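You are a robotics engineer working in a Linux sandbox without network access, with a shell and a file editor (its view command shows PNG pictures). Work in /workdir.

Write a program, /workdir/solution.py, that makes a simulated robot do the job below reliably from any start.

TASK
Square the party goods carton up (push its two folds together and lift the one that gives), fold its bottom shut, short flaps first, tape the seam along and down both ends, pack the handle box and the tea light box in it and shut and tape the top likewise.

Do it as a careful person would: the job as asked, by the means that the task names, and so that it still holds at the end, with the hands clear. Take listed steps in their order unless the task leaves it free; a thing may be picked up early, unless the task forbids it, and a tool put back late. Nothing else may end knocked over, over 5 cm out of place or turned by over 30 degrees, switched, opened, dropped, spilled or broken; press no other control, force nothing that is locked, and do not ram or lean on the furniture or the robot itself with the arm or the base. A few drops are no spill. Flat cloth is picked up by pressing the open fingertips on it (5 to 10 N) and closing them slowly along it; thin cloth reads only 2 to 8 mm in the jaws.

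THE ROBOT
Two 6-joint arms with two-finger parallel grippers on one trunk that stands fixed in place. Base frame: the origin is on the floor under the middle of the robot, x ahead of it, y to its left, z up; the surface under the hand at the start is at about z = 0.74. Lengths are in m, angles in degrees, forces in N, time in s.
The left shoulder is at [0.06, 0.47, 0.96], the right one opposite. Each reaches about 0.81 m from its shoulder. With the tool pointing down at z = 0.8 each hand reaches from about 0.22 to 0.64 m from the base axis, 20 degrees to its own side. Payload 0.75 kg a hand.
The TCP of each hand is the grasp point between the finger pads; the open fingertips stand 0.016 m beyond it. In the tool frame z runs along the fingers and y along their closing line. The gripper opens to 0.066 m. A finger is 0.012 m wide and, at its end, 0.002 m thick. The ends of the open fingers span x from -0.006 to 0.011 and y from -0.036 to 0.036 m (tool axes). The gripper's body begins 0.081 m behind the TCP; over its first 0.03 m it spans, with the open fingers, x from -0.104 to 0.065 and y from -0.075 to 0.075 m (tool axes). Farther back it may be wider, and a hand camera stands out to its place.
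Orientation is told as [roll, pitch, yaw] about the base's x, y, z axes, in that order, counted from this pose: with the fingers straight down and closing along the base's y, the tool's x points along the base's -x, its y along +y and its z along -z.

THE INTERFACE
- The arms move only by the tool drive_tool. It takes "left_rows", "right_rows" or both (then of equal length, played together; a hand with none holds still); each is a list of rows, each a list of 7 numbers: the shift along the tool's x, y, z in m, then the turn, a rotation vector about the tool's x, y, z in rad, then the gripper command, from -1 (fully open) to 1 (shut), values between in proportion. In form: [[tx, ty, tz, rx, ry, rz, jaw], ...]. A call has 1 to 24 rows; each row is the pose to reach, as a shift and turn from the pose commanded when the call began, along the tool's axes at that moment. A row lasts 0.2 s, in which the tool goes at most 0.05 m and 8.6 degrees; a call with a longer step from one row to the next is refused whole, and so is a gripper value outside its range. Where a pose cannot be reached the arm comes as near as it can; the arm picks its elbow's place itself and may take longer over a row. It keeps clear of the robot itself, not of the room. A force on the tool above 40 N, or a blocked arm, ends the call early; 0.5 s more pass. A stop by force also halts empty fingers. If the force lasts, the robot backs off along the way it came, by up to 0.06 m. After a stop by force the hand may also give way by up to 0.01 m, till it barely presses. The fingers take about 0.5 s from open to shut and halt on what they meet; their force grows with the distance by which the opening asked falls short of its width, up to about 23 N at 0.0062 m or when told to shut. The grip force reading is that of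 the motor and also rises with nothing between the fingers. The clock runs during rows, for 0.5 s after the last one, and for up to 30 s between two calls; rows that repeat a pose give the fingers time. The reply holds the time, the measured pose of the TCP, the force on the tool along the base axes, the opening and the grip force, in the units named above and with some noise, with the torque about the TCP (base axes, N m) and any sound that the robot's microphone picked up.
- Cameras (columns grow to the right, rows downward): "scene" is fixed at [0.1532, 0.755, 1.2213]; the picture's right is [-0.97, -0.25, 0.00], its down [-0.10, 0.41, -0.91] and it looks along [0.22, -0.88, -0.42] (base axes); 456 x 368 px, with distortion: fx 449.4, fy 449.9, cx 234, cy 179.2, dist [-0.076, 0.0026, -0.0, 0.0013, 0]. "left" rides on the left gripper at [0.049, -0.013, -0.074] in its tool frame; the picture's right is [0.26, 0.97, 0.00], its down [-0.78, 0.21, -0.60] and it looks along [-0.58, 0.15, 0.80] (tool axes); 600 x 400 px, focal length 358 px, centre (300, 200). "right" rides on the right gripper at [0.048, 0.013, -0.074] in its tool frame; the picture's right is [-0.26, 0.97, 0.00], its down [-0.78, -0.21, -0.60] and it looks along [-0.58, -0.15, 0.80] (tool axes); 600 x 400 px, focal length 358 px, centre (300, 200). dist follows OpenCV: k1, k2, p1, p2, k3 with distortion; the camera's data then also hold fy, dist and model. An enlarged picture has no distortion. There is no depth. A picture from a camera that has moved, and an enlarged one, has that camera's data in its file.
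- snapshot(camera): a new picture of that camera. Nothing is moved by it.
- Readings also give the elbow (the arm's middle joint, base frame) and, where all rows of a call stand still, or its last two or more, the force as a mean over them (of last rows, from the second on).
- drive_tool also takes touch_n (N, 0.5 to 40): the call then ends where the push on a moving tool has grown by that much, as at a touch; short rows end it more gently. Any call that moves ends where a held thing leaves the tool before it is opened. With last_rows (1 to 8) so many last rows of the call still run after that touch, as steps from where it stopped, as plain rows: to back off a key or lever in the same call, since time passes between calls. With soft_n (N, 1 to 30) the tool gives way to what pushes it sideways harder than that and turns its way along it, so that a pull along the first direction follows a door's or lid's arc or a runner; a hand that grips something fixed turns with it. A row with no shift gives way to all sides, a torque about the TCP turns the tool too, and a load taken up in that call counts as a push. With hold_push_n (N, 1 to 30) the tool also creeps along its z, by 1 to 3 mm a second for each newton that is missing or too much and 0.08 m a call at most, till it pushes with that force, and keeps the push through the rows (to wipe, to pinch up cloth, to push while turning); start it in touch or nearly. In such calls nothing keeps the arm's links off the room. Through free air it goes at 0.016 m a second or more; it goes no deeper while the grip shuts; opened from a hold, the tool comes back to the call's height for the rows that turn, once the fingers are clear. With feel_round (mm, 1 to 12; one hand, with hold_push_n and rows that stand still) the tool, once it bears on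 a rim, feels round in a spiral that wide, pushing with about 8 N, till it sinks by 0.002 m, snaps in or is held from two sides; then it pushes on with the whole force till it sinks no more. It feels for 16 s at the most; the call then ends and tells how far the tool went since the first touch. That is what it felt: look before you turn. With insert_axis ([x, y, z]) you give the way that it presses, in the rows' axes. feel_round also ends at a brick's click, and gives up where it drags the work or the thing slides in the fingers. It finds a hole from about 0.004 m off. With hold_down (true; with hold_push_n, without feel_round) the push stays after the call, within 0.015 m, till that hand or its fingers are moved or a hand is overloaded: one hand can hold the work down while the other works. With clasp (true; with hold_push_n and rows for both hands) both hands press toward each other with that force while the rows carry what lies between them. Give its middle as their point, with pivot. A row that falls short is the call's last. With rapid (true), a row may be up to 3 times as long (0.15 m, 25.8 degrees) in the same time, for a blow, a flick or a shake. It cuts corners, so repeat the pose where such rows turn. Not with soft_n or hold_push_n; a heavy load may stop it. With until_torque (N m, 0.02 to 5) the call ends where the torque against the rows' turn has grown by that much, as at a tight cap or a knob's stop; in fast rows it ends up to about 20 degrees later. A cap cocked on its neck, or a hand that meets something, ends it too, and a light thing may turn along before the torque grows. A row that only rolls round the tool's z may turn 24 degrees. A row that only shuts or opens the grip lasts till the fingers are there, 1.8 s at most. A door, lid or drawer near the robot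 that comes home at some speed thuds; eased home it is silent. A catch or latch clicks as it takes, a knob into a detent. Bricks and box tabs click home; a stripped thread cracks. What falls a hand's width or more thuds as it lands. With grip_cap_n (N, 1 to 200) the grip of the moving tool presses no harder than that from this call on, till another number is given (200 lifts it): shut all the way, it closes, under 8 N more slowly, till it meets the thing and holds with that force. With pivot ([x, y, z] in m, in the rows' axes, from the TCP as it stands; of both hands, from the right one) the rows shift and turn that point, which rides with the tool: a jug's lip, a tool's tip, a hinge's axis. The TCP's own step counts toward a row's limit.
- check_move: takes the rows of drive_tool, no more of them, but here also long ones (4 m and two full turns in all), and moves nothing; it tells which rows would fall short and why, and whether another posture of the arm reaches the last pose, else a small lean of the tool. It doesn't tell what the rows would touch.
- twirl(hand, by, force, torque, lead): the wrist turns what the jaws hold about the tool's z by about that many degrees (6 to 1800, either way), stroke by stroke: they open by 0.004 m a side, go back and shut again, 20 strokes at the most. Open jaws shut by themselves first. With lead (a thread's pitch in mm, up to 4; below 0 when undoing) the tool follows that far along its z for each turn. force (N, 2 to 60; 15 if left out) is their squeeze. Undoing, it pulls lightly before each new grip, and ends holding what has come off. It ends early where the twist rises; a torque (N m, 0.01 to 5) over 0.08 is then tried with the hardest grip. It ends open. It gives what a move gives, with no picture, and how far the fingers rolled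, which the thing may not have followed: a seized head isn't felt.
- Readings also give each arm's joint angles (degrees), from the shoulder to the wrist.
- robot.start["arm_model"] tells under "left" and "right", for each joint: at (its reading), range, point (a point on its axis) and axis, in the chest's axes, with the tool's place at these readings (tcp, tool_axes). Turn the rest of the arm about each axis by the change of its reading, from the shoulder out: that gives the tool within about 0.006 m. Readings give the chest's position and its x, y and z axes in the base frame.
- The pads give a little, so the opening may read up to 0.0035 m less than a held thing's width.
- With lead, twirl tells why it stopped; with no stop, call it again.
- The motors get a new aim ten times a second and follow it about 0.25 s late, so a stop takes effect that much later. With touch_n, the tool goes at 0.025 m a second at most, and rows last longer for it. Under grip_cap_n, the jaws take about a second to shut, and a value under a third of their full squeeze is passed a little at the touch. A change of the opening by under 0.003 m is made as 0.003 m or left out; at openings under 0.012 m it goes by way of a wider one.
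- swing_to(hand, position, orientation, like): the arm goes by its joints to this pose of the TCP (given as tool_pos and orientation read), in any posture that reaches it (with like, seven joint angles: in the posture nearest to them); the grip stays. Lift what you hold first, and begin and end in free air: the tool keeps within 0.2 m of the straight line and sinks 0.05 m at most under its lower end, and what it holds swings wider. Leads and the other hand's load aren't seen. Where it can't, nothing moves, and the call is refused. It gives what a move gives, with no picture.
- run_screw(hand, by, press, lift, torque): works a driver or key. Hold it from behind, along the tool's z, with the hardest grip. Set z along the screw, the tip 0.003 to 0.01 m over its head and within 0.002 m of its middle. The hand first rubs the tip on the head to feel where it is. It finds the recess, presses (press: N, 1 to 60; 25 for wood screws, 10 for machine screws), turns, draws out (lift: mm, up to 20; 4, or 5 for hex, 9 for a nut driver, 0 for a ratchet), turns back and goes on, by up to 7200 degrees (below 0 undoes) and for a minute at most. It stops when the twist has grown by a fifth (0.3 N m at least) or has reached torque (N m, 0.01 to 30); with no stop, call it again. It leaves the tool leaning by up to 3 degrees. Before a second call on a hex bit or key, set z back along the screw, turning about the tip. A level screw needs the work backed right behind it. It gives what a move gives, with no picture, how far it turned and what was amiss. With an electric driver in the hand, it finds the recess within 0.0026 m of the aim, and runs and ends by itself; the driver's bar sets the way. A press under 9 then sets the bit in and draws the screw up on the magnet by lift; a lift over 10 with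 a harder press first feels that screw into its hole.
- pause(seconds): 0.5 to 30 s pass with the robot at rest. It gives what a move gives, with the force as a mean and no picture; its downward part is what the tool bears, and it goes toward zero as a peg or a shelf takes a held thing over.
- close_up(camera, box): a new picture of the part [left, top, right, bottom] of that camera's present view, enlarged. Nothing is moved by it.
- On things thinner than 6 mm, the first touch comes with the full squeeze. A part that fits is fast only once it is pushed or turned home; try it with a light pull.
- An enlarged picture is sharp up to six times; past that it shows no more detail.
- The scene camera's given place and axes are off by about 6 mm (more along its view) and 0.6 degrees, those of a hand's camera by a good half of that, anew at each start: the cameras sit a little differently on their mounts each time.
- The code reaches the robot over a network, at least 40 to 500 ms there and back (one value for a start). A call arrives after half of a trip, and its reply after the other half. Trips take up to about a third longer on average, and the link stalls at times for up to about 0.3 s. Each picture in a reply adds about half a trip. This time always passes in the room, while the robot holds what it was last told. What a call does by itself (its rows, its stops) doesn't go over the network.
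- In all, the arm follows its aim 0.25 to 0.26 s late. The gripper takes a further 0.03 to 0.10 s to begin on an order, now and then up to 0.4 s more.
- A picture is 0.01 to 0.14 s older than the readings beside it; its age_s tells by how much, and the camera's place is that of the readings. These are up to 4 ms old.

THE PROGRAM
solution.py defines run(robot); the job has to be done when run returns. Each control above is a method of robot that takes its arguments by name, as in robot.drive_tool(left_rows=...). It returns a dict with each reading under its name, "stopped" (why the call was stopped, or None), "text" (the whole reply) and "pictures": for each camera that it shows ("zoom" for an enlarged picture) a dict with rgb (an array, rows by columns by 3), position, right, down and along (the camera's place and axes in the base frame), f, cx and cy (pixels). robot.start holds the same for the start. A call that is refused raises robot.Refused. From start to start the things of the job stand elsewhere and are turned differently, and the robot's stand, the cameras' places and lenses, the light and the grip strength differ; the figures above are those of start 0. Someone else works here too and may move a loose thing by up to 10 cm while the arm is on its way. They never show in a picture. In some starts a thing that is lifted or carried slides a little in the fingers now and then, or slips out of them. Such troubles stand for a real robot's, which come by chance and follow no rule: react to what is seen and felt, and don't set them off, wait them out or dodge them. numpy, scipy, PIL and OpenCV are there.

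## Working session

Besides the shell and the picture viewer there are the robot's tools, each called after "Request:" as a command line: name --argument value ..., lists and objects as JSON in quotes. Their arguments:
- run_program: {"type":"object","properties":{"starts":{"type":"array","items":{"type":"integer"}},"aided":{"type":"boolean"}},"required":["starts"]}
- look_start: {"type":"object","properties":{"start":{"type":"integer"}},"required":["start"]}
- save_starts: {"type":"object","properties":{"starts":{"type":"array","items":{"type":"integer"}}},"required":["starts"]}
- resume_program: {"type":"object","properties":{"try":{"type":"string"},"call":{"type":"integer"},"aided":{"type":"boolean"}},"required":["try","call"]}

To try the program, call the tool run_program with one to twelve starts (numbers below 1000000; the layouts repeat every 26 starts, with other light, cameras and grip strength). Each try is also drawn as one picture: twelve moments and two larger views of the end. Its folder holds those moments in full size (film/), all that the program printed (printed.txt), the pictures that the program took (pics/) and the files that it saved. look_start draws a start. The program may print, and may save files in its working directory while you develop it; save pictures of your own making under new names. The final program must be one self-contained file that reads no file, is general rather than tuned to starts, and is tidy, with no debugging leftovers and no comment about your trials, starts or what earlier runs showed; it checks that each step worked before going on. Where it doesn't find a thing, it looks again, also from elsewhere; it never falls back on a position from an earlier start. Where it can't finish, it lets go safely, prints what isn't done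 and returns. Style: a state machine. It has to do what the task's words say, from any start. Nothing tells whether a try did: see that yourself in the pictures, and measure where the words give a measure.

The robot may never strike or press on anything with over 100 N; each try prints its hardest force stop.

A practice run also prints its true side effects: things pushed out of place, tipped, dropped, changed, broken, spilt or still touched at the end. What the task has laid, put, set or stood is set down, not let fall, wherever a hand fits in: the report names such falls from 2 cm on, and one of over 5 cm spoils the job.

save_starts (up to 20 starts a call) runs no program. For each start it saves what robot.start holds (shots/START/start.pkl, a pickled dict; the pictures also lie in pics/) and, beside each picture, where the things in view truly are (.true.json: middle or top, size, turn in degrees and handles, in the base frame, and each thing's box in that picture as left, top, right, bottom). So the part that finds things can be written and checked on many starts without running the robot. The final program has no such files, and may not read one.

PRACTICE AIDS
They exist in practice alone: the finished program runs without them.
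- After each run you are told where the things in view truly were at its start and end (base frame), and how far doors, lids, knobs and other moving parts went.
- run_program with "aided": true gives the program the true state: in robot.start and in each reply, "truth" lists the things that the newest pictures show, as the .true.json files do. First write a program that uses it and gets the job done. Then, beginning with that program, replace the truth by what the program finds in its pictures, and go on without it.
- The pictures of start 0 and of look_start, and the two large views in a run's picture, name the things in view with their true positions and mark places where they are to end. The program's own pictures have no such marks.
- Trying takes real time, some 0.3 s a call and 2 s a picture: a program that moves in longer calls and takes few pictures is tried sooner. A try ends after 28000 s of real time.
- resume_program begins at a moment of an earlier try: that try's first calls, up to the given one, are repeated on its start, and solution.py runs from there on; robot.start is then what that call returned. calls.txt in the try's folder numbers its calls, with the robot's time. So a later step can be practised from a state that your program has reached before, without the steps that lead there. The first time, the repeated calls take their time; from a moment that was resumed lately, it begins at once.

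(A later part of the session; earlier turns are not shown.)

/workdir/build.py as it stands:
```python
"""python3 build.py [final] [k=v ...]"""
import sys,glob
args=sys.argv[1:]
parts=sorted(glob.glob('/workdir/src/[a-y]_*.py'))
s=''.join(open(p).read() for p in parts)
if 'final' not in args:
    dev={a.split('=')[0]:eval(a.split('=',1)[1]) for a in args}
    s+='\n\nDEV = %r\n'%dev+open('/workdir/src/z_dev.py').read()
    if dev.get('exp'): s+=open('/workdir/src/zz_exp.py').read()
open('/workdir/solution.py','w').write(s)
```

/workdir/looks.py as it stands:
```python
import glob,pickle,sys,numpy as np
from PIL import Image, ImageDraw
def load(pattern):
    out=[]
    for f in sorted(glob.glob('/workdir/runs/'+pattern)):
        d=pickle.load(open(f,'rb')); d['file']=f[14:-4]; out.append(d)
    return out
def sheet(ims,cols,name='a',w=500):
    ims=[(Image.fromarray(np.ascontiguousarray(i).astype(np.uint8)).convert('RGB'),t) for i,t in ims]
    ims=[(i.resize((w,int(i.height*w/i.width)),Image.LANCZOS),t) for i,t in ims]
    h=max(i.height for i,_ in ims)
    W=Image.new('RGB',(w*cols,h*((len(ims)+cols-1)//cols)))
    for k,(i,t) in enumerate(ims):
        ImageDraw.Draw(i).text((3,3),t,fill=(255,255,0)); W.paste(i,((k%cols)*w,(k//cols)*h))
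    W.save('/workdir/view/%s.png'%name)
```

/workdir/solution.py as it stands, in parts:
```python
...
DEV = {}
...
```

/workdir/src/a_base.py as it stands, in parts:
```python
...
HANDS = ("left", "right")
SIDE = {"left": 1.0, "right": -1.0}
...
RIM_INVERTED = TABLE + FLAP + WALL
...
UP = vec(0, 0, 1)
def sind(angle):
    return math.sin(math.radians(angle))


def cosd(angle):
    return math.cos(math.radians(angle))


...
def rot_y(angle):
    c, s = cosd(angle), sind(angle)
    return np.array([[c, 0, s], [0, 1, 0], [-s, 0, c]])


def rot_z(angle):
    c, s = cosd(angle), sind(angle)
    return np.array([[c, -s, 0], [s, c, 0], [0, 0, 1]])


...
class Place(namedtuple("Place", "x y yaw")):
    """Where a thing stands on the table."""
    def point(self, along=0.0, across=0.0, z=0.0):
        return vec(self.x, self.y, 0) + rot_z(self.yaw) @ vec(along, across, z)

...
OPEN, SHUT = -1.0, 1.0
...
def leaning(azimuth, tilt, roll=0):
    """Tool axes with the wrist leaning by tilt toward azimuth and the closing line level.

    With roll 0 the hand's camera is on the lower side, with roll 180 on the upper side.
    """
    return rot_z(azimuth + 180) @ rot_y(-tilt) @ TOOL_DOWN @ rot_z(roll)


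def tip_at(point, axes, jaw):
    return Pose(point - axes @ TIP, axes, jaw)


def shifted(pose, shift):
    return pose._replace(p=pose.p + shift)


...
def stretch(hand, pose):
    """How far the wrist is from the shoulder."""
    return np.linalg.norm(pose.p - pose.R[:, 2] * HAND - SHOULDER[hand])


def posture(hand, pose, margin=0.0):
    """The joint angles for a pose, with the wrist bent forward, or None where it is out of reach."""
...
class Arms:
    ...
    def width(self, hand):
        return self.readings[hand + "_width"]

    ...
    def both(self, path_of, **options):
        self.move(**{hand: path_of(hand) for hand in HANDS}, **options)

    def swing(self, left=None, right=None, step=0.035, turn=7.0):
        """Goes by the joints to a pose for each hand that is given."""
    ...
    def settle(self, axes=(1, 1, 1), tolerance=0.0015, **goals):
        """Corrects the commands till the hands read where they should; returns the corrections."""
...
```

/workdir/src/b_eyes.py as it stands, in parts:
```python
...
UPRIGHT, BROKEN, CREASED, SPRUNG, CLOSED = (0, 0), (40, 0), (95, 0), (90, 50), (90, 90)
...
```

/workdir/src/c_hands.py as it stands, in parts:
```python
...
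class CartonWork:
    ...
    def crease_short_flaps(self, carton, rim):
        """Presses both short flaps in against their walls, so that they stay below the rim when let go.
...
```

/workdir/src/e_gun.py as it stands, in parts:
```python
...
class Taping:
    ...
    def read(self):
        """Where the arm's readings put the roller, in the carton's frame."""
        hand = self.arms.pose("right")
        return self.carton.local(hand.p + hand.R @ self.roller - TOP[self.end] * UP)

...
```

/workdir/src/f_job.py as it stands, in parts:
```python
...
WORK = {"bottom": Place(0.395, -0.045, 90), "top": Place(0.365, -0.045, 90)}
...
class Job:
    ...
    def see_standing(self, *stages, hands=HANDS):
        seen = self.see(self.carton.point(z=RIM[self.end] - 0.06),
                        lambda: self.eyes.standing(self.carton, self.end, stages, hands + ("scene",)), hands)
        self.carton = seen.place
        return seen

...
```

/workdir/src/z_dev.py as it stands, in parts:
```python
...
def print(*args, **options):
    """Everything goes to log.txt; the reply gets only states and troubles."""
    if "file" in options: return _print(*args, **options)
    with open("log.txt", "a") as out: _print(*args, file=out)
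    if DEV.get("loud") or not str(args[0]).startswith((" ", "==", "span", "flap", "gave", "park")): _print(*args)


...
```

```bash
cd /workdir; grep -E "raise_fold|roll" runs/105_start13/trace.txt | head -24 | cut -c1-130; echo; grep -E "raise_fold" runs/105_start19/trace.txt | tail -9 | cut -c1-130; grep -E "roll" runs/105_start19/trace.txt | cut -c1-130; echo; grep -E "roll|break" runs/105_start7/trace.txt | head -17 | cut -c1-130
```

```text
[66] raise_fold:900 l (388 145 875) d(1 -1 5) F(-1 0 3) w0 r (385 -305 879) d(0 4 4) F(-0 -0 2) w20   
[67] raise_fold:901 l (390 143 766) d(3 -3 6) F(1 0 3) w0 r (388 -304 769) d(3 5 4) F(1 0 3) w20   
[68] raise_fold:905 l (387 146 746) d(4 -3 12) F(-7 6 17) w0 r (384 -305 750) d(3 5 8) F(-6 -5 17) w20   
[69] raise_fold:907 r (384 -305 750) d(6 2 7) F(-2 -4 14) w20   
[70] raise_fold:914 l (386 146 746) d(17 20 1) F(-4 14 10) w0   
[71] raise_fold:914 l (367 125 747) d(-2 0 0) F(-4 2 0) w0   
[72] raise_fold:914 l (374 115 749) d(5 11 1) F(-8 10 5) w0   
[73] raise_fold:914 l (380 113 748) d(12 19 1) F(-9 20 11) w0   
[74] raise_fold:914 l (381 112 748) d(13 21 1) F(-10 20 11) w0   
[75] raise_fold:920 l (382 113 748) d(22 19 3) F(-2 16 11) w0 r (384 -308 749) d(15 -27 3) F(-0 -22 14) w19   
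[76] raise_fold:921 r (383 -306 770) d(10 -27 -8) F(3 -16 -6) w21   
[77] raise_fold:929 l (382 116 746) d(16 15 2) F(2 9 5) w0 r (377 -271 850) d(5 -13 -4) F(-0 -9 -2) w23   
[78] raise_fold:934 l (382 116 746) d(14 12 3) F(0 8 5) w0 r (377 -246 874) d(2 -8 -5) F(2 -4 -1) w23   
[79] raise_fold:936 l (388 115 749) d(15 7 5) F(3 4 4) w0   
[80] raise_fold:937 r (383 -91 904) d(8 -16 -1) F(-7 -14 2) w22   
[81] raise_fold:940 l (381 250 993) d(-2 -1 -6) F(0 -1 -6) w0   thud 
[82] raise_fold:943 r (381 -20 872) d(-1 -3 2) F(-6 -7 2) w24   
[83] raise_fold:944 r (381 -75 901) d(-0 1 -7) F(8 6 -2) w24   
[84] raise_fold:945 r (379 -147 1023) d(-1 1 -9) F(1 1 -4) w24   
[89] roll:977 l (375 329 1046) d(0 -1 2) F(0 0 2) w66 r (333 -75 1050) d(0 -1 6) F(1 -1 3) w66   
[90] roll:978 l (371 298 853) d(-1 -2 5) F(-3 -0 3) w66 r (336 -44 852) d(0 1 5) F(-3 -3 5) w66   
[91] roll:979 l (376 268 852) d(8 7 4) F(2 8 2) w65 r (343 -7 853) d(3 -3 6) F(-5 -9 6) w66   
[92] roll:980 l (381 266 853) d(34 40 6) F(1 1 -2) w66 r (342 4 857) d(26 -21 2) F(-1 -1 -0) w66 stopped in row 7 (left hand): the
[102] roll:977 l (391 305 1045) d(-2 -0 1) F(1 -0 3) w66 r (328 -97 1049) d(-2 -1 5) F(0 -0 3) w66   

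[32] raise_fold:921 r (367 -357 769) d(7 -23 -6) F(2 -18 -5) w21   
[33] raise_fold:929 l (392 59 735) d(21 15 5) F(-5 16 11) w0 r (367 -329 837) d(4 -19 -4) F(-1 -14 1) w22   
[34] raise_fold:934 l (392 59 735) d(18 12 6) F(-2 10 11) w0 r (371 -306 865) d(5 -15 -1) F(-3 -12 4) w23   
[35] raise_fold:936 l (396 59 735) d(15 7 5) F(2 5 4) w0   
[36] raise_fold:937 r (385 -140 896) d(9 -13 2) F(-4 -10 2) w23   
[37] raise_fold:940 l (399 195 975) d(-2 0 -10) F(1 -0 -5) w0   
[38] raise_fold:943 r (386 -70 865) d(2 -1 8) F(-5 -7 8) w24   
[39] raise_fold:944 r (379 -121 896) d(-2 8 1) F(6 6 1) w25   
[40] raise_fold:945 r (372 -193 1019) d(-2 0 -8) F(0 1 -4) w24   
[45] roll:977 l (497 106 1041) d(2 1 -2) F(-14 4 -0) w66 r (323 -266 1047) d(-2 -0 4) F(1 -1 3) w66   
[46] roll:978 l (482 78 848) d(-0 1 0) F(-12 4 5) w66 r (337 -236 850) d(-0 3 2) F(-0 -2 5) w66   
[47] roll:979 l (466 41 847) d(0 0 -1) F(-0 0 2) w66 r (351 -201 845) d(-3 1 -3) F(-3 -2 -5) w66   
[48] roll:980 l (452 22 845) d(37 29 -3) F(2 10 2) w66 r (352 -188 847) d(-1 -5 -4) F(-9 -11 -3) w65   
[49] roll:983 l (405 81 933) d(37 32 -9) F(-1 19 -0) w65 r (388 -156 945) d(12 -17 4) F(-8 -18 5) w66   
[50] roll:983 l (414 82 925) d(40 35 -1) F(-4 22 4) w65 r (397 -155 937) d(15 -17 13) F(-7 -17 15) w65   
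[51] roll:989 l (416 82 894) d(42 34 -3) F(-3 20 4) w65 r (392 -153 902) d(10 -15 7) F(-6 -16 6) w66   
[52] roll:990 l (412 106 901) d(2 -2 -8) F(7 -4 -7) w66 r (409 -196 906) d(-1 2 -3) F(5 1 -6) w66   
[53] roll:991 l (410 166 1093) d(-0 -3 -10) F(-1 -1 -4) w66 r (412 -259 1098) d(2 -0 -6) F(2 0 -4) w66   

[60] roll:977 l (333 95 1048) d(-1 -1 5) F(2 -0 2) w66 r (383 -308 1043) d(-1 -0 -0) F(1 -0 1) w66   
[61] roll:978 l (341 65 853) d(3 -1 5) F(-2 3 5) w66 r (380 -276 853) d(-0 2 5) F(-4 0 4) w66   
[62] roll:979 l (344 27 852) d(1 0 4) F(-3 4 4) w66 r (377 -236 852) d(2 3 4) F(2 -1 -1) w66   
[63] roll:980 l (355 19 857) d(35 21 2) F(-5 22 8) w65 r (368 -219 852) d(17 -17 4) F(2 -16 0) w66   
[64] roll:983 l (395 71 940) d(23 23 -2) F(-8 19 3) w66 r (404 -167 941) d(25 -29 0) F(-5 -18 3) w66   
[65] roll:983 l (400 71 925) d(25 24 -2) F(-6 20 4) w66 r (406 -166 924) d(23 -28 -0) F(-4 -19 3) w66   
[66] roll:989 l (400 72 911) d(25 24 -1) F(-8 20 4) w66 r (406 -166 911) d(23 -28 0) F(-5 -20 3) w66   
[67] roll:990 l (411 106 907) d(1 -2 -1) F(4 -2 -2) w66 r (411 -196 911) d(1 2 3) F(1 1 1) w66   
[68] roll:991 l (411 168 1097) d(1 -1 -6) F(0 -1 -5) w66 r (412 -258 1097) d(2 1 -6) F(2 -0 -4) w66   
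[74] break_creases:1028 l (341 150 1117) d(-1 0 6) F(2 0 3) w66 r (374 -234 1115) d(-3 -1 5) F(1 0 3) w66   
[75] break_creases:1028 l (364 151 1092) d(-0 1 4) F(2 0 4) w66 r (399 -225 1093) d(-1 -2 5) F(0 -0 3) w66   
[76] break_creases:1029 l (366 128 1012) d(-1 -1 6) F(1 -2 4) w66 r (398 -198 1010) d(1 3 4) F(0 -0 2) w66   
[77] break_creases:1030 l (367 127 1006) d(-0 -1 6) F(1 -1 3) w66 r (398 -201 1006) d(1 3 4) F(0 0 2) w66   
[78] break_creases:1031 l (368 97 1016) d(-2 1 1) F(-5 3 1) w66 r (393 -156 988) d(-0 -1 2) F(-6 -3 2) w66   
[79] break_creases:1033 l (378 61 969) d(5 -0 5) F(1 1 3) w66   
[80] break_creases:1034 r (392 -119 986) d(3 -4 4) F(0 -2 2) w66   
[81] break_short_flaps:1046 l (370 97 1066) d(0 -1 -8) F(0 -1 -6) w66 r (396 -170 1067) d(1 1 -7) F(2 2 -4) w66   
```

```bash
cd /workdir; cat > /tmp/v.py <<'E'
exec(open('/workdir/vt.py').read())
ims=[]
for pat in ('105_start13/look_088*','105_start19/look_058*','105_start7/look_073*','105_start7/look_086*'):
  for d in load(pat):
    ims+=[(d['pictures'][c]['rgb'],d['file']) for c in ('left','right','scene')]
sheet(ims,3,w=400)
E
python3 /tmp/v.py
```

```text
(no output)
```

View /workdir/view/a.png

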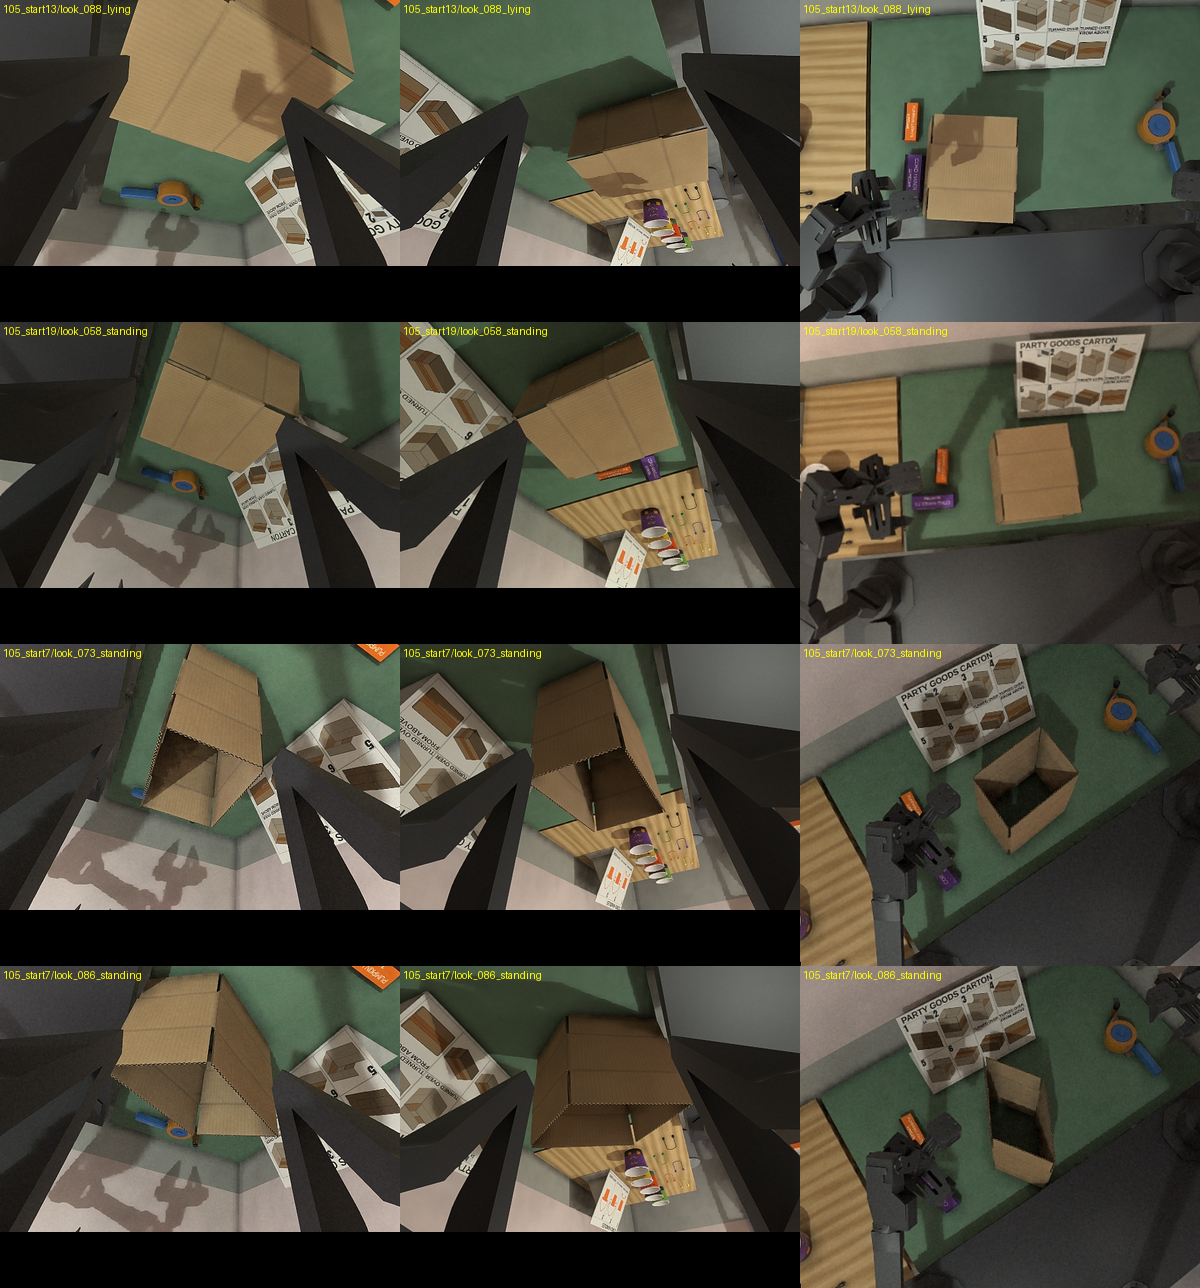

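```bash
cd /workdir; python3 build.py "resume=('105_start7',68)" "spy='scene'" states=1
```

```text
(no output)
```

Request:
resume_program --try "105_start7" --call 68 --aided true

```text
start 7: the program ran to its end; ended at 155 s after 24 calls; force stops 0; side effects: none; picture: runs/106_start7/film.png
truly, at the start (base frame, m): party goods carton middle [0.387, -0.025, 0.742], turned -90.0 degrees; handle box middle [0.359, 0.245, 0.759], turned -70.0 degrees; party goods carton inside top [0.332, -0.025, 0.828], turned -90.0 degrees; tea light box middle [0.573, 0.256, 0.758], turned 177.0 degrees; party goods carton left bottom flap middle [0.287, 0.011, 0.749], turned to 0.0 degrees (shut 90.0, open 0.0); party goods carton front bottom flap middle [0.283, -0.025, 0.742], turned to 0.0 degrees (shut 90.0, open 0.0); party goods carton back bottom flap middle [0.282, -0.194, 0.752], turned to 0.0 degrees (shut 90.0, open 0.0); party goods carton left wall middle [0.387, 0.01, 0.749], turned to 2.0 degrees (shut 90.0, open 0.0); party goods carton back wall middle [0.386, -0.195, 0.752], turned to 178.0 degrees (shut 90.0, open 0.0); party goods carton left top flap middle [0.487, 0.009, 0.749], turned to 0.0 degrees (shut 90.0, open 0.0); party goods carton front top flap middle [0.491, -0.026, 0.742], turned to 0.0 degrees (shut 90.0, open 0.0); party goods carton back top flap middle [0.49, -0.196, 0.752], turned to 0.0 degrees (shut 90.0, open 0.0)
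truly, at the end (base frame, m): party goods carton middle [0.293, -0.054, 0.886], turned -29.0 degrees; handle box middle [0.37, 0.281, 0.759], turned 4.0 degrees; party goods carton inside top [0.335, 0.022, 0.941], turned -29.0 degrees; tea light box middle [0.573, 0.256, 0.758], turned 177.0 degrees; party goods carton back bottom flap middle [0.439, 0.04, 0.99], turned to -1.4 degrees (shut 90.0, open 0.0); party goods carton left bottom flap middle [0.26, 0.052, 0.986], turned to 1.2 degrees (shut 90.0, open 0.0); party goods carton right bottom flap middle [0.471, -0.066, 0.986], turned to 1.8 degrees (shut 90.0, open 0.0); party goods carton front bottom flap middle [0.292, -0.054, 0.99], turned to -0.9 degrees (shut 90.0, open 0.0); party goods carton back wall middle [0.439, 0.039, 0.886], turned to 119.0 degrees (shut 90.0, open 0.0); party goods carton left wall middle [0.26, 0.053, 0.886], turned to 61.0 degrees (shut 90.0, open 0.0); party goods carton right wall middle [0.472, -0.067, 0.886], turned to 61.0 degrees (shut 90.0, open 0.0); party goods carton back top flap middle [0.439, 0.039, 0.783], turned to 0.0 degrees (shut 90.0, open 0.0); party goods carton left top flap middle [0.26, 0.053, 0.787], turned to -0.0 degrees (shut 90.0, open 0.0); party goods carton right top flap middle [0.471, -0.067, 0.787], turned to -0.0 degrees (shut 90.0, open 0.0); party goods carton front top flap middle [0.293, -0.053, 0.783], turned to 0.4 degrees (shut 90.0, open 0.0); carton leaflet middle [0.753, -0.084, 0.873], turned -92.0 degrees
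truly, parts that move: party goods carton left bottom flap turns from 90 (shut) to 0 (open) degrees: 0 at the start, 0 to 5.9 on the way, 1.2 at the end; party goods carton front bottom flap turns from 90 (shut) to 0 (open) degrees: 0 at the start, -0.9 to 0.1 on the way, -0.9 at the end; party goods carton back bottom flap turns from 90 (shut) to 0 (open) degrees: 0 at the start, -1.4 to 0.3 on the way, -1.4 at the end; party goods carton left wall turns from 90 (shut) to 0 (open) degrees: 2 at the start, 2 to 132 on the way, 61 at the end; party goods carton back wall turns from 90 (shut) to 0 (open) degrees: 178 at the start, 48 to 178 on the way, 119 at the end; party goods carton left top flap turns from 90 (shut) to 0 (open) degrees: 0 at the start, 0 to 0 on the way, -0 at the end; party goods carton front top flap turns from 90 (shut) to 0 (open) degrees: 0 at the start, 0 to 1.2 on the way, 0.4 at the end; party goods carton back top flap turns from 90 (shut) to 0 (open) degrees: 0 at the start, 0 to 0.5 on the way, 0 at the end
END bottom fold_short_flaps ['fold the bottom shut', 'tape the bottom', 'pack the handle box', 'pack the tea light box', 'fold the top shut', 'tape the top', 'put the tape gun back']
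```

```bash
cd /workdir; cut -c1-190 runs/106_start7/trace.txt; ls runs/106_start7/pics | grep png | tr '\n' ' '; cat > strip.py <<'E'
"""python3 strip.py RUN first count [cols] [l t r b] : scene pictures of a run"""
import sys,glob; sys.path.insert(0,'/workdir')
from looks import *
fs=sorted(glob.glob('/workdir/runs/%s*/pics/*_scene.png'%sys.argv[1])); a,n=int(sys.argv[2]),int(sys.argv[3]); cols=int(sys.argv[4]) if len(sys.argv)>4 else 4
fs=fs[a:][:n]; box=[int(v) for v in sys.argv[5:9]]
sheet([(np.array((Image.open(f).crop(box) if box else Image.open(f)).convert('RGB')),f.split('/')[-1]) for f in fs],cols,w=1200//cols)
E
python3 strip.py 106 -8 8
```

```text
[70] see:1595 l (288 252 1212) d(0 -1 -5) F(-0 0 -5) w66 r (290 -345 1212) d(2 -2 -5) F(1 0 -3) w66   [('carton left wall', 84.1), ('carton right wall', 84.1)]
[72] see:1595 l (288 253 1213) d(0 -1 -4) F(1 -0 -4) w66 r (290 -346 1212) d(2 -2 -5) F(1 1 -3) w66   [('carton left wall', 84.1), ('carton right wall', 84.1)]
[77] break_creases:1028 l (341 149 1116) d(-1 -0 5) F(2 -0 4) w66 r (374 -234 1114) d(-2 -1 5) F(2 1 3) w66   C [378 -40 886] -84.0 90 lw [84.1, -0.0, 0.0, -0.0]
[79] break_creases:1028 l (363 151 1092) d(-1 1 3) F(3 -1 3) w66 r (399 -224 1092) d(-1 -2 4) F(1 -0 3) w66   C [378 -40 886] -84.0 90 lw [84.1, -0.0, 0.0, -0.0]
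[81] break_creases:1029 l (366 128 1012) d(-1 -0 6) F(0 -2 3) w66 r (398 -198 1010) d(-0 3 4) F(1 0 3) w66   C [378 -40 886] -84.0 90 lw [84.1, -0.0, 0.0, -0.0]
[83] break_creases:1030 l (367 127 1006) d(0 -1 6) F(1 -2 3) w66 r (398 -201 1006) d(1 4 4) F(0 0 1) w66   C [378 -40 886] -84.0 90 lw [84.1, -0.0, 0.0, -0.0]
[85] break_creases:1031 l (368 97 1016) d(-2 2 1) F(-4 3 2) w66 r (393 -156 988) d(0 -1 2) F(-6 -3 1) w66   C [376 -32 886] -83.0 90 lw [84.1, -0.0, 1.0, -0.0]
[87] break_creases:1033 l (378 61 968) d(5 1 5) F(2 1 3) w66   C [348 -58 886] -65.0 90 lw [70.2, 4.8, 7.8, -0.0]
[89] break_creases:1034 r (392 -119 985) d(3 -4 3) F(-2 -2 2) w66   C [355 -30 886] -41.0 90 lw [49.7, 1.7, 4.3, -0.0]
[91] break_short_flaps:1046 l (369 97 1065) d(-0 -1 -9) F(1 -1 -4) w66 r (396 -170 1066) d(2 2 -8) F(0 0 -4) w66   C [366  -8 886] -29.0 90 lw [61.0, 1.2, 1.8, -0.0]
091_scene.png 093_scene.png 094_left.png 095_right.png 096_scene.png 099_scene.png 101_scene.png 103_scene.png 105_scene.png 107_scene.png 109_scene.png 111_scene.png 113_scene.png 
```

View /workdir/view/a.png

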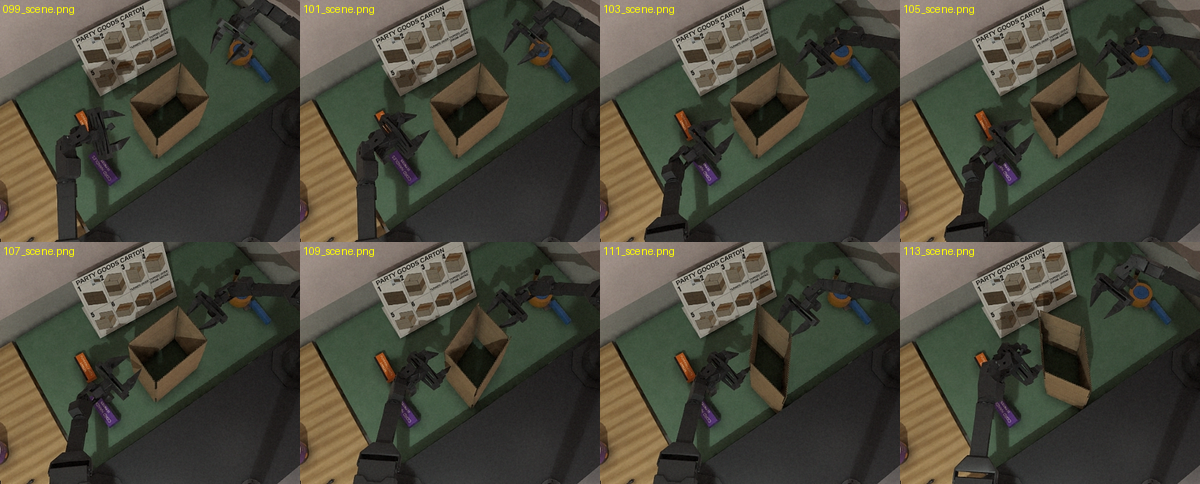

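```bash
cd /workdir; cat > /tmp/chk.py <<'E'
exec(open('/workdir/src/a_base.py').read()+open('/workdir/src/c_hands.py').read())
np.set_printoptions(precision=3,suppress=True,linewidth=200)
def pinch(hand,carton,rim,angle,slant,roll,side=0.0):
    wall=Place(carton.x,carton.y,carton.yaw+90-90*SIDE[hand])
    axes=rot_z(wall.yaw)@rot_y(-angle)@leaning(90*SIDE[hand],slant,roll)
    return tip_at(wall.point(0.122-0.06*sind(angle),side*SIDE[hand],rim+0.06*cosd(angle)),axes,0)
for x in (0.365,0.395):
 for slant in (15,30,45):
  for roll in (0,180):
    for hand in HANDS:
        out=[]
        for a in (-30,0,20,30,40):
            p=pinch(hand,Place(x,-0.045,90),RIM_INVERTED,a,slant,roll,0.0); q=posture(hand,p)
            out.append('%d:%.3f %s'%(a,stretch(hand,p),None if q is None else q[3:].round().astype(int)))
        if x==0.395 or slant==30: print(x,slant,roll,hand[0],*out)
E
python3 /tmp/chk.py
```

```text
0.365 30 0 l -30:0.391 [-16  31  73] 0:0.499 [-28  71  70] 20:0.563 [-35  95  60] 30:0.590 [-41 108  52] 40:0.613 None
0.365 30 0 r -30:0.335 [-1 28 51] 0:0.432 [-28  63  66] 20:0.488 [-36  84  63] 30:0.513 [-40  93  59] 40:0.534 [-44 102  55]
0.365 30 180 l -30:0.388 [ -18   30 -106] 0:0.496 [ -28   70 -109] 20:0.559 [ -35   95 -119] 30:0.586 [ -40  107 -127] 40:0.609 None
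0.365 30 180 r -30:0.331 [  -3   28 -127] 0:0.428 [ -28   63 -113] 20:0.484 [ -36   83 -117] 30:0.508 [ -39   93 -120] 40:0.529 [ -44  101 -124]
0.395 15 0 l -30:0.441 [15 45 39] 0:0.547 [-12  83  55] 20:0.610 None 30:0.637 None 40:0.661 None
0.395 15 0 r -30:0.395 [23 47 23] 0:0.486 [-11  75  49] 20:0.541 [-24  96  51] 30:0.565 [-30 107  48] 40:0.586 [-37 117  43]
0.395 15 180 l -30:0.437 [  14   45 -140] 0:0.543 [ -12   83 -124] 20:0.606 None 30:0.633 None 40:0.657 None
0.395 15 180 r -30:0.390 [  23   46 -156] 0:0.482 [ -11   74 -130] 20:0.537 [ -24   96 -128] 30:0.561 [ -30  106 -131] 40:0.582 [ -37  116 -135]
0.395 30 0 l -30:0.407 [-11  31  65] 0:0.512 [-27  71  66] 20:0.574 [-36  96  56] 30:0.601 [-42 110  46] 40:0.624 None
0.395 30 0 r -30:0.354 [ 4 28 43] 0:0.447 [-27  62  62] 20:0.501 [-36  83  59] 30:0.525 [-40  92  55] 40:0.546 [-45 101  51]
0.395 30 180 l -30:0.404 [ -12   30 -113] 0:0.508 [ -28   70 -113] 20:0.570 [ -36   95 -123] 30:0.596 [ -42  108 -132] 40:0.620 None
0.395 30 180 r -30:0.350 [   3   28 -135] 0:0.442 [ -27   62 -117] 20:0.497 [ -36   83 -120] 30:0.521 [ -40   92 -124] 40:0.541 [ -45  101 -128]
0.395 45 0 l -30:0.381 [-56  29 112] 0:0.478 [-46  63  82] 20:0.536 [-49  83  67] 30:0.560 [-52  92  58] 40:0.582 [-56 101  49]
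0.395 45 0 r -30:0.319 [-52  20 102] 0:0.408 [-48  55  82] 20:0.459 [-51  73  71] 30:0.482 [-53  82  66] 40:0.501 [-56  89  60]
0.395 45 180 l -30:0.379 [-58  29 -66] 0:0.475 [-46  63 -97] 20:0.531 [ -49   82 -112] 30:0.556 [ -52   92 -120] 40:0.577 [ -56  100 -130]
0.395 45 180 r -30:0.316 [-54  21 -75] 0:0.404 [-48  55 -97] 20:0.455 [ -51   73 -108] 30:0.477 [ -53   81 -113] 40:0.496 [ -56   89 -119]
```

```bash
cd /workdir; cat > src/zz_exp.py <<'E'


def experiment(job):
    arms, work = job.arms, job.work
    carton, rim = job.see_standing(UPRIGHT).place, RIM_INVERTED
    goal = WORK["bottom"]

    def pinch(hand, place, angle, jaw, rise=0.0):
        wall = Place(place.x, place.y, place.yaw + 90 - 90 * SIDE[hand])
        axes = rot_z(wall.yaw) @ rot_y(-angle) @ leaning(90 * SIDE[hand], 30)
        return tip_at(wall.point(0.122 - 0.058 * sind(angle), 0, rim + 0.058 * cosd(angle) + rise), axes, jaw)

    arms.swing(**{hand: pinch(hand, carton, -8, OPEN, 0.08) for hand in HANDS})
    trims = arms.settle(**{hand: pinch(hand, carton, -8, OPEN, 0.08) for hand in HANDS})
    arms.both(lambda hand: shifted(pinch(hand, carton, 0, OPEN), trims[hand]), step=0.02)
    arms.both(lambda hand: arms.command[hand]._replace(jaw=SHUT), hold=4, grip_cap_n=200)
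    print("pinch", arms.width("left"), arms.width("right"))
    if DEV["exp"] == 1:
        for angle in (-10, -20, -30, 0, 10):
            arms.both(lambda hand: shifted(pinch(hand, goal, angle, SHUT, 0.003), trims[hand]), step=0.01, turn=4)
    else:
        for one in HANDS:
            place = goal._replace(y=goal.y + 0.03 * SIDE[one])
            for angle in (0, 15, 30, 0):
                arms.both(lambda hand: shifted(pinch(hand, place, angle * (hand == one), SHUT, 0.003), trims[hand]), step=0.01, turn=4)
    arms.both(lambda hand: arms.command[hand]._replace(jaw=OPEN), hold=3)
    arms.both(lambda hand: shifted(arms.command[hand], 0.08 * UP))
    carton = job.see_standing(UPRIGHT).place
    work.crease_short_flaps(carton, rim)
    job.see_standing(CREASED)
E
python3 build.py "resume=('105_start7',68)" "spy='scene'" exp=1
```

```text
(no output)
```

Request:
resume_program --try "105_start7" --call 68 --aided true

```text
start 7: the program crashed; ended at 182 s after 57 calls; force stops 0; side effects: parcel back bottom is still touched; parcel right bottom is still touched; picture: runs/107_start7/film.png
truly, at the start (base frame, m): party goods carton middle [0.387, -0.025, 0.742], turned -90.0 degrees; handle box middle [0.359, 0.245, 0.759], turned -70.0 degrees; party goods carton inside top [0.332, -0.025, 0.828], turned -90.0 degrees; tea light box middle [0.573, 0.256, 0.758], turned 177.0 degrees; party goods carton left bottom flap middle [0.287, 0.011, 0.749], turned to 0.0 degrees (shut 90.0, open 0.0); party goods carton front bottom flap middle [0.283, -0.025, 0.742], turned to 0.0 degrees (shut 90.0, open 0.0); party goods carton back bottom flap middle [0.282, -0.194, 0.752], turned to 0.0 degrees (shut 90.0, open 0.0); party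 goods carton left wall middle [0.387, 0.01, 0.749], turned to 2.0 degrees (shut 90.0, open 0.0); party goods carton back wall middle [0.386, -0.195, 0.752], turned to 178.0 degrees (shut 90.0, open 0.0); party goods carton left top flap middle [0.487, 0.009, 0.749], turned to 0.0 degrees (shut 90.0, open 0.0); party goods carton front top flap middle [0.491, -0.026, 0.742], turned to 0.0 degrees (shut 90.0, open 0.0); party goods carton back top flap middle [0.49, -0.196, 0.752], turned to 0.0 degrees (shut 90.0, open 0.0)
truly, at the end (base frame, m): party goods carton middle [0.311, -0.101, 0.887], turned -92.0 degrees; handle box middle [0.37, 0.281, 0.759], turned 4.0 degrees; party goods carton inside top [0.398, -0.104, 0.941], turned -92.0 degrees; tea light box middle [0.573, 0.256, 0.758], turned 177.0 degrees; party goods carton left wall middle [0.402, 0.021, 0.886], turned to 92.0 degrees (shut 90.0, open 0.0); party goods carton right bottom flap middle [0.394, -0.179, 0.946], turned to 85.6 degrees (shut 90.0, open 0.0); party goods carton left bottom flap middle [0.403, 0.011, 0.985], turned to 13.9 degrees (shut 90.0, open 0.0); party goods carton back bottom flap middle [0.484, -0.1, 0.99], turned to 1.8 degrees (shut 90.0, open 0.0); party goods carton front bottom flap middle [0.312, -0.101, 0.99], turned to 0.1 degrees (shut 90.0, open 0.0); party goods carton back wall middle [0.485, -0.1, 0.886], turned to 88.0 degrees (shut 90.0, open 0.0); party goods carton right wall middle [0.394, -0.222, 0.886], turned to 92.0 degrees (shut 90.0, open 0.0); party goods carton left top flap middle [0.402, 0.021, 0.786], turned to -0.0 degrees (shut 90.0, open 0.0); party goods carton right top flap middle [0.394, -0.222, 0.786], turned to -0.0 degrees (shut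 90.0, open 0.0); party goods carton back top flap middle [0.48, -0.1, 0.782], turned to 6.8 degrees (shut 90.0, open 0.0); party goods carton front top flap middle [0.311, -0.101, 0.783], turned to 0.6 degrees (shut 90.0, open 0.0); carton leaflet middle [0.753, -0.084, 0.873], turned -92.0 degrees
truly, parts that move: party goods carton left bottom flap turns from 90 (shut) to 0 (open) degrees: 0 at the start, -28.7 to 15.1 on the way, 13.9 at the end; party goods carton front bottom flap turns from 90 (shut) to 0 (open) degrees: 0 at the start, 0 to 0.1 on the way, 0.1 at the end; party goods carton back bottom flap turns from 90 (shut) to 0 (open) degrees: 0 at the start, -1.5 to 2.2 on the way, 1.8 at the end; party goods carton left wall turns from 90 (shut) to 0 (open) degrees: 2 at the start, 2 to 92.1 on the way, 92 at the end; party goods carton back wall turns from 90 (shut) to 0 (open) degrees: 178 at the start, 87.8 to 178 on the way, 88 at the end; party goods carton left top flap turns from 90 (shut) to 0 (open) degrees: 0 at the start, 0 to 0 on the way, -0 at the end; party goods carton front top flap turns from 90 (shut) to 0 (open) degrees: 0 at the start, -1 to 10.3 on the way, 0.6 at the end; party goods carton back top flap turns from 90 (shut) to 0 (open) degrees: 0 at the start, -2.8 to 13 on the way, 6.8 at the end
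pinch 0.0026 0.0029
Traceback (most recent call last):
  File "solution.py", line 2031, in run
    return experiment(job)
  File "solution.py", line 2072, in experiment
    work.crease_short_flaps(carton, rim)
    ~~~~~~~~~~~~~~~~~~~~~~~^^^^^^^^^^^^^
  File "solution.py", line 1075, in crease_short_flaps
    raise Trouble("the short flaps do not pass the rim")
<run_path>.Trouble: the short flaps do not pass the rim
```

```bash
cd /workdir; cut -c1-190 runs/107_start7/trace.txt | sed 's/crease_short_flaps/cr/;s/experiment/ex/' | tail -n +3; python3 build.py "resume=('105_start7',68)" "spy='scene'" exp=2
```

```text
[77] ex:2056 l (369 95 1089) d(-1 2 6) F(1 -2 4) w66 r (392 -167 1088) d(-2 -1 4) F(-0 -0 3) w66   C [378 -40 886] -84.0 90 lw [84.1, -0.0, 0.0, -0.0]
[79] ex:2057 l (369 93 1083) d(-1 2 5) F(-0 0 3) w66 r (393 -165 1084) d(-3 -0 5) F(-0 1 3) w66   C [378 -40 886] -84.0 90 lw [84.1, -0.0, 0.0, -0.0]
[81] ex:2058 l (372 84 1005) d(1 1 7) F(0 -2 4) w66 r (395 -155 1005) d(0 2 6) F(0 0 3) w66   C [378 -40 886] -84.0 90 lw [84.1, -0.0, 0.0, -0.0]
[83] ex:2059 l (368 81 1003) d(-3 -2 5) F(1 -3 5) w3 r (392 -152 1002) d(-3 4 2) F(-2 -2 0) w3   C [374 -40 887] -84.0 90 lw [89.0, -2.5, -0.7, -0.0]
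[85] ex:2063 l (393 80 1001) d(-3 -5 1) F(4 -10 6) w3 r (395 -169 1002) d(-2 7 0) F(5 9 4) w3   C [389 -47 886] -89.0 90 lw [90.6, -9.8, -8.1, -0.0]
[87] ex:2063 l (392 88 998) d(-4 -6 0) F(4 -10 4) w3 r (395 -179 1001) d(-2 7 1) F(4 8 3) w3   C [389 -47 887] -89.0 90 lw [90.5, -18.8, -17.3, -0.0]
[89] ex:2063 l (392 97 993) d(-4 -7 -1) F(4 -8 3) w3 r (395 -190 997) d(-1 5 2) F(6 6 4) w3   C [389 -46 886] -90.0 90 lw [90.6, -28.7, -27.6, -0.0]
[91] ex:2063 l (393 73 1003) d(-3 -2 2) F(-5 7 -2) w3 r (393 -164 1003) d(-4 1 0) F(-3 -5 -3) w3   C [387 -50 888] -89.0 90 lw [90.4, -3.7, -1.9, -0.0]
[93] ex:2063 l (394 64 1004) d(-2 -1 3) F(-5 10 -2) w3 r (394 -155 1002) d(-3 1 1) F(-4 -5 -3) w3   C [388 -48 888] -90.0 90 lw [89.9, 6.1, 7.3, -0.0]
[95] ex:2069 l (395 64 1003) d(-1 -1 3) F(1 -2 3) w66 r (394 -156 1003) d(-3 0 1) F(-4 -6 -2) w66   C [388 -49 886] -90.0 90 lw [89.0, -1.4, 0.2, -0.0]
[97] ex:2070 l (395 63 1079) d(-0 -1 -1) F(-7 14 -6) w66 r (396 -156 1074) d(-1 -0 -8) F(-0 -0 -3) w66   C [388 -49 886] -90.0 90 lw [89.0, -1.4, 0.2, -0.0]
[99] see:1595 l (276 261 1218) d(2 -0 1) F(5 -4 7) w66 r (278 -335 1215) d(4 -1 -2) F(5 3 4) w66   [('carton right wall', 89.0), ('carton left wall', 89.0)]
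[104] cr:1067 l (390 79 1097) d(-0 4 0) F(-7 7 -5) w0 r (392 -165 1097) d(-0 -4 1) F(-5 -3 -2) w0   C [388 -49 886] -90.0 90 lw [89.0, -1.4, 0.2, -0.0]
[106] cr:1068 l (395 72 1025) d(4 -3 14) F(5 -4 14) w0 r (392 -158 1030) d(0 2 19) F(3 2 17) w0   C [388 -49 886] -90.0 90 lw [89.0, 0.4, 4.0, -0.0]
[108] cr:1069 l (392 34 959) d(1 4 2) F(-5 6 -0) w0 r (391 -112 967) d(-1 4 9) F(-1 -0 5) w0   C [386 -88 887] -90.0 90 lw [87.2, 15.0, 71.8, -0.0]
[110] cr:1071 l (390 37 925) d(0 2 3) F(-4 3 1) w0 r (394 -117 945) d(4 5 20) F(-5 -3 14) w0   C [393 -98 887] -90.0 90 lw [90.7, 14.0, 85.0, -0.0]
[112] cr:1071 l (396 37 922) d(-2 1 0) F(-8 9 -2) w0 r (390 -117 945) d(8 5 20) F(4 3 18) w0   C [389 -98 886] -90.0 90 lw [90.7, 14.0, 85.0, -0.0]
[114] cr:1071 l (403 36 922) d(-2 0 0) F(-9 9 -2) w0 r (383 -117 945) d(9 5 20) F(6 5 17) w0   C [383 -98 886] -90.0 90 lw [90.7, 14.0, 85.0, -0.0]
[116] cr:1071 l (382 36 914) d(0 1 -8) F(8 -10 -0) w0 r (401 -117 944) d(3 4 20) F(-7 -4 14) w0   C [399 -98 886] -90.0 90 lw [90.6, 14.0, 85.4, -0.0]
[118] cr:1071 l (374 36 914) d(0 0 -8) F(9 -9 -1) w0 r (409 -117 943) d(3 5 19) F(-5 -4 14) w0   C [406 -97 886] -90.0 91 lw [90.3, 14.0, 85.8, -0.0]
[120] cr:1071 l (401 36 923) d(-0 1 1) F(-8 8 -3) w0 r (388 -118 944) d(10 4 20) F(5 4 18) w0   C [386 -98 886] -90.0 90 lw [90.8, 14.0, 85.6, -0.0]
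[122] cr:1071 l (407 32 923) d(-6 -4 1) F(-11 8 -2) w0 r (380 -120 945) d(14 1 20) F(11 6 15) w0   C [ 382 -100  886] -92.0 90 lw [92.1, 13.9, 85.4, -0.0]
[124] cr:1071 l (392 36 912) d(2 0 -10) F(10 -10 -0) w0 r (397 -120 944) d(7 1 20) F(-5 -5 14) w0   C [ 398 -100  887] -92.0 90 lw [92.0, 13.9, 85.6, -0.0]
```

Request:
resume_program --try "105_start7" --call 68 --aided true

```text
start 7: the program crashed; ended at 188 s after 59 calls; force stops 0; side effects: parcel right bottom is still touched; parcel left is still touched; parcel left bottom is still touched; parcel back bottom is still touched; picture: runs/108_start7/film.png
truly, at the start (base frame, m): party goods carton middle [0.387, -0.025, 0.742], turned -90.0 degrees; handle box middle [0.359, 0.245, 0.759], turned -70.0 degrees; party goods carton inside top [0.332, -0.025, 0.828], turned -90.0 degrees; tea light box middle [0.573, 0.256, 0.758], turned 177.0 degrees; party goods carton left bottom flap middle [0.287, 0.011, 0.749], turned to 0.0 degrees (shut 90.0, open 0.0); party goods carton front bottom flap middle [0.283, -0.025, 0.742], turned to 0.0 degrees (shut 90.0, open 0.0); party goods carton back bottom flap middle [0.282, -0.194, 0.752], turned to 0.0 degrees (shut 90.0, open 0.0); party goods carton left wall middle [0.387, 0.01, 0.749], turned to 2.0 degrees (shut 90.0, open 0.0); party goods carton back wall middle [0.386, -0.195, 0.752], turned to 178.0 degrees (shut 90.0, open 0.0); party goods carton left top flap middle [0.487, 0.009, 0.749], turned to 0.0 degrees (shut 90.0, open 0.0); party goods carton front top flap middle [0.491, -0.026, 0.742], turned to 0.0 degrees (shut 90.0, open 0.0); party goods carton back top flap middle [0.49, -0.196, 0.752], turned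 to 0.0 degrees (shut 90.0, open 0.0)
truly, at the end (base frame, m): party goods carton middle [0.305, -0.116, 0.89], turned -86.0 degrees; handle box middle [0.37, 0.281, 0.759], turned 4.0 degrees; party goods carton inside top [0.392, -0.108, 0.945], turned -86.0 degrees; tea light box middle [0.573, 0.256, 0.758], turned 177.0 degrees; party goods carton right bottom flap middle [0.401, -0.205, 0.92], turned to 135.0 degrees (shut 90.0, open 0.0); party goods carton left bottom flap middle [0.384, -0.007, 0.983], turned to 23.1 degrees (shut 90.0, open 0.0); party goods carton right wall middle [0.401, -0.236, 0.894], turned to 86.8 degrees (shut 90.0, open 0.0); party goods carton left wall middle [0.383, 0.007, 0.886], turned to 86.8 degrees (shut 90.0, open 0.0); party goods carton back wall middle [0.479, -0.113, 0.89], turned to 93.2 degrees (shut 90.0, open 0.0); party goods carton back bottom flap middle [0.481, -0.109, 0.994], turned to -3.0 degrees (shut 90.0, open 0.0); party goods carton right top flap middle [0.401, -0.239, 0.794], turned to -0.1 degrees (shut 90.0, open 0.0); party goods carton front bottom flap middle [0.306, -0.113, 0.994], turned to 0.1 degrees (shut 90.0, open 0.0); party goods carton left top flap middle [0.383, 0.004, 0.786], turned to 0.0 degrees (shut 90.0, open 0.0); party goods carton back top flap middle [0.477, -0.116, 0.786], turned to 2.4 degrees (shut 90.0, open 0.0); party goods carton front top flap middle [0.305, -0.12, 0.787], turned to 0.1 degrees (shut 90.0, open 0.0); carton leaflet middle [0.753, -0.084, 0.873], turned -92.0 degrees
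truly, parts that move: party goods carton left bottom flap turns from 90 (shut) to 0 (open) degrees: 0 at the start, -2.6 to 24.9 on the way, 23.1 at the end; party goods carton front bottom flap turns from 90 (shut) to 0 (open) degrees: 0 at the start, 0 to 0.1 on the way, 0.1 at the end; party goods carton back bottom flap turns from 90 (shut) to 0 (open) degrees: 0 at the start, -3.3 to 0.2 on the way, -3 at the end; party goods carton left wall turns from 90 (shut) to 0 (open) degrees: 2 at the start, 2 to 91.1 on the way, 86.8 at the end; party goods carton back wall turns from 90 (shut) to 0 (open) degrees: 178 at the start, 88.9 to 178 on the way, 93.2 at the end; party goods carton left top flap turns from 90 (shut) to 0 (open) degrees: 0 at the start, 0 to 0 on the way, 0 at the end; party goods carton front top flap turns from 90 (shut) to 0 (open) degrees: 0 at the start, -1.8 to 2.6 on the way, 0.1 at the end; party goods carton back top flap turns from 90 (shut) to 0 (open) degrees: 0 at the start, -0.5 to 8.8 on the way, 2.4 at the end
pinch 0.0026 0.0026
Traceback (most recent call last):
  File "solution.py", line 2031, in run
    return experiment(job)
  File "solution.py", line 2072, in experiment
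    work.crease_short_flaps(carton, rim)
    ~~~~~~~~~~~~~~~~~~~~~~~^^^^^^^^^^^^^
  File "solution.py", line 1079, in crease_short_flaps
    arms.both(lambda hand: [finger(hand, angle, 0.045, 6) for angle in (135, 110, 85)]
    ~~~~~~~~~^^^^^^^^^^^^^^^^^^^^^^^^^^^^^^^^^^^^^^^^^^^^^^^^^^^^^^^^^^^^^^^^^^^^^^^^^
  File "solution.py", line 305, in both
    self.move(**{hand: path_of(hand) for hand in HANDS}, **options)
    ~~~~~~~~~^^^^^^^^^^^^^^^^^^^^^^^^^^^^^^^^^^^^^^^^^^^^^^^^^^^^^^
  File "solution.py", line 287, in move
    raise Trouble(f"the {hand} hand cannot reach {poses[-1].p.round(3)}")
<run_path>.Trouble: the left hand cannot reach [0.391 0.022 1.086]
```

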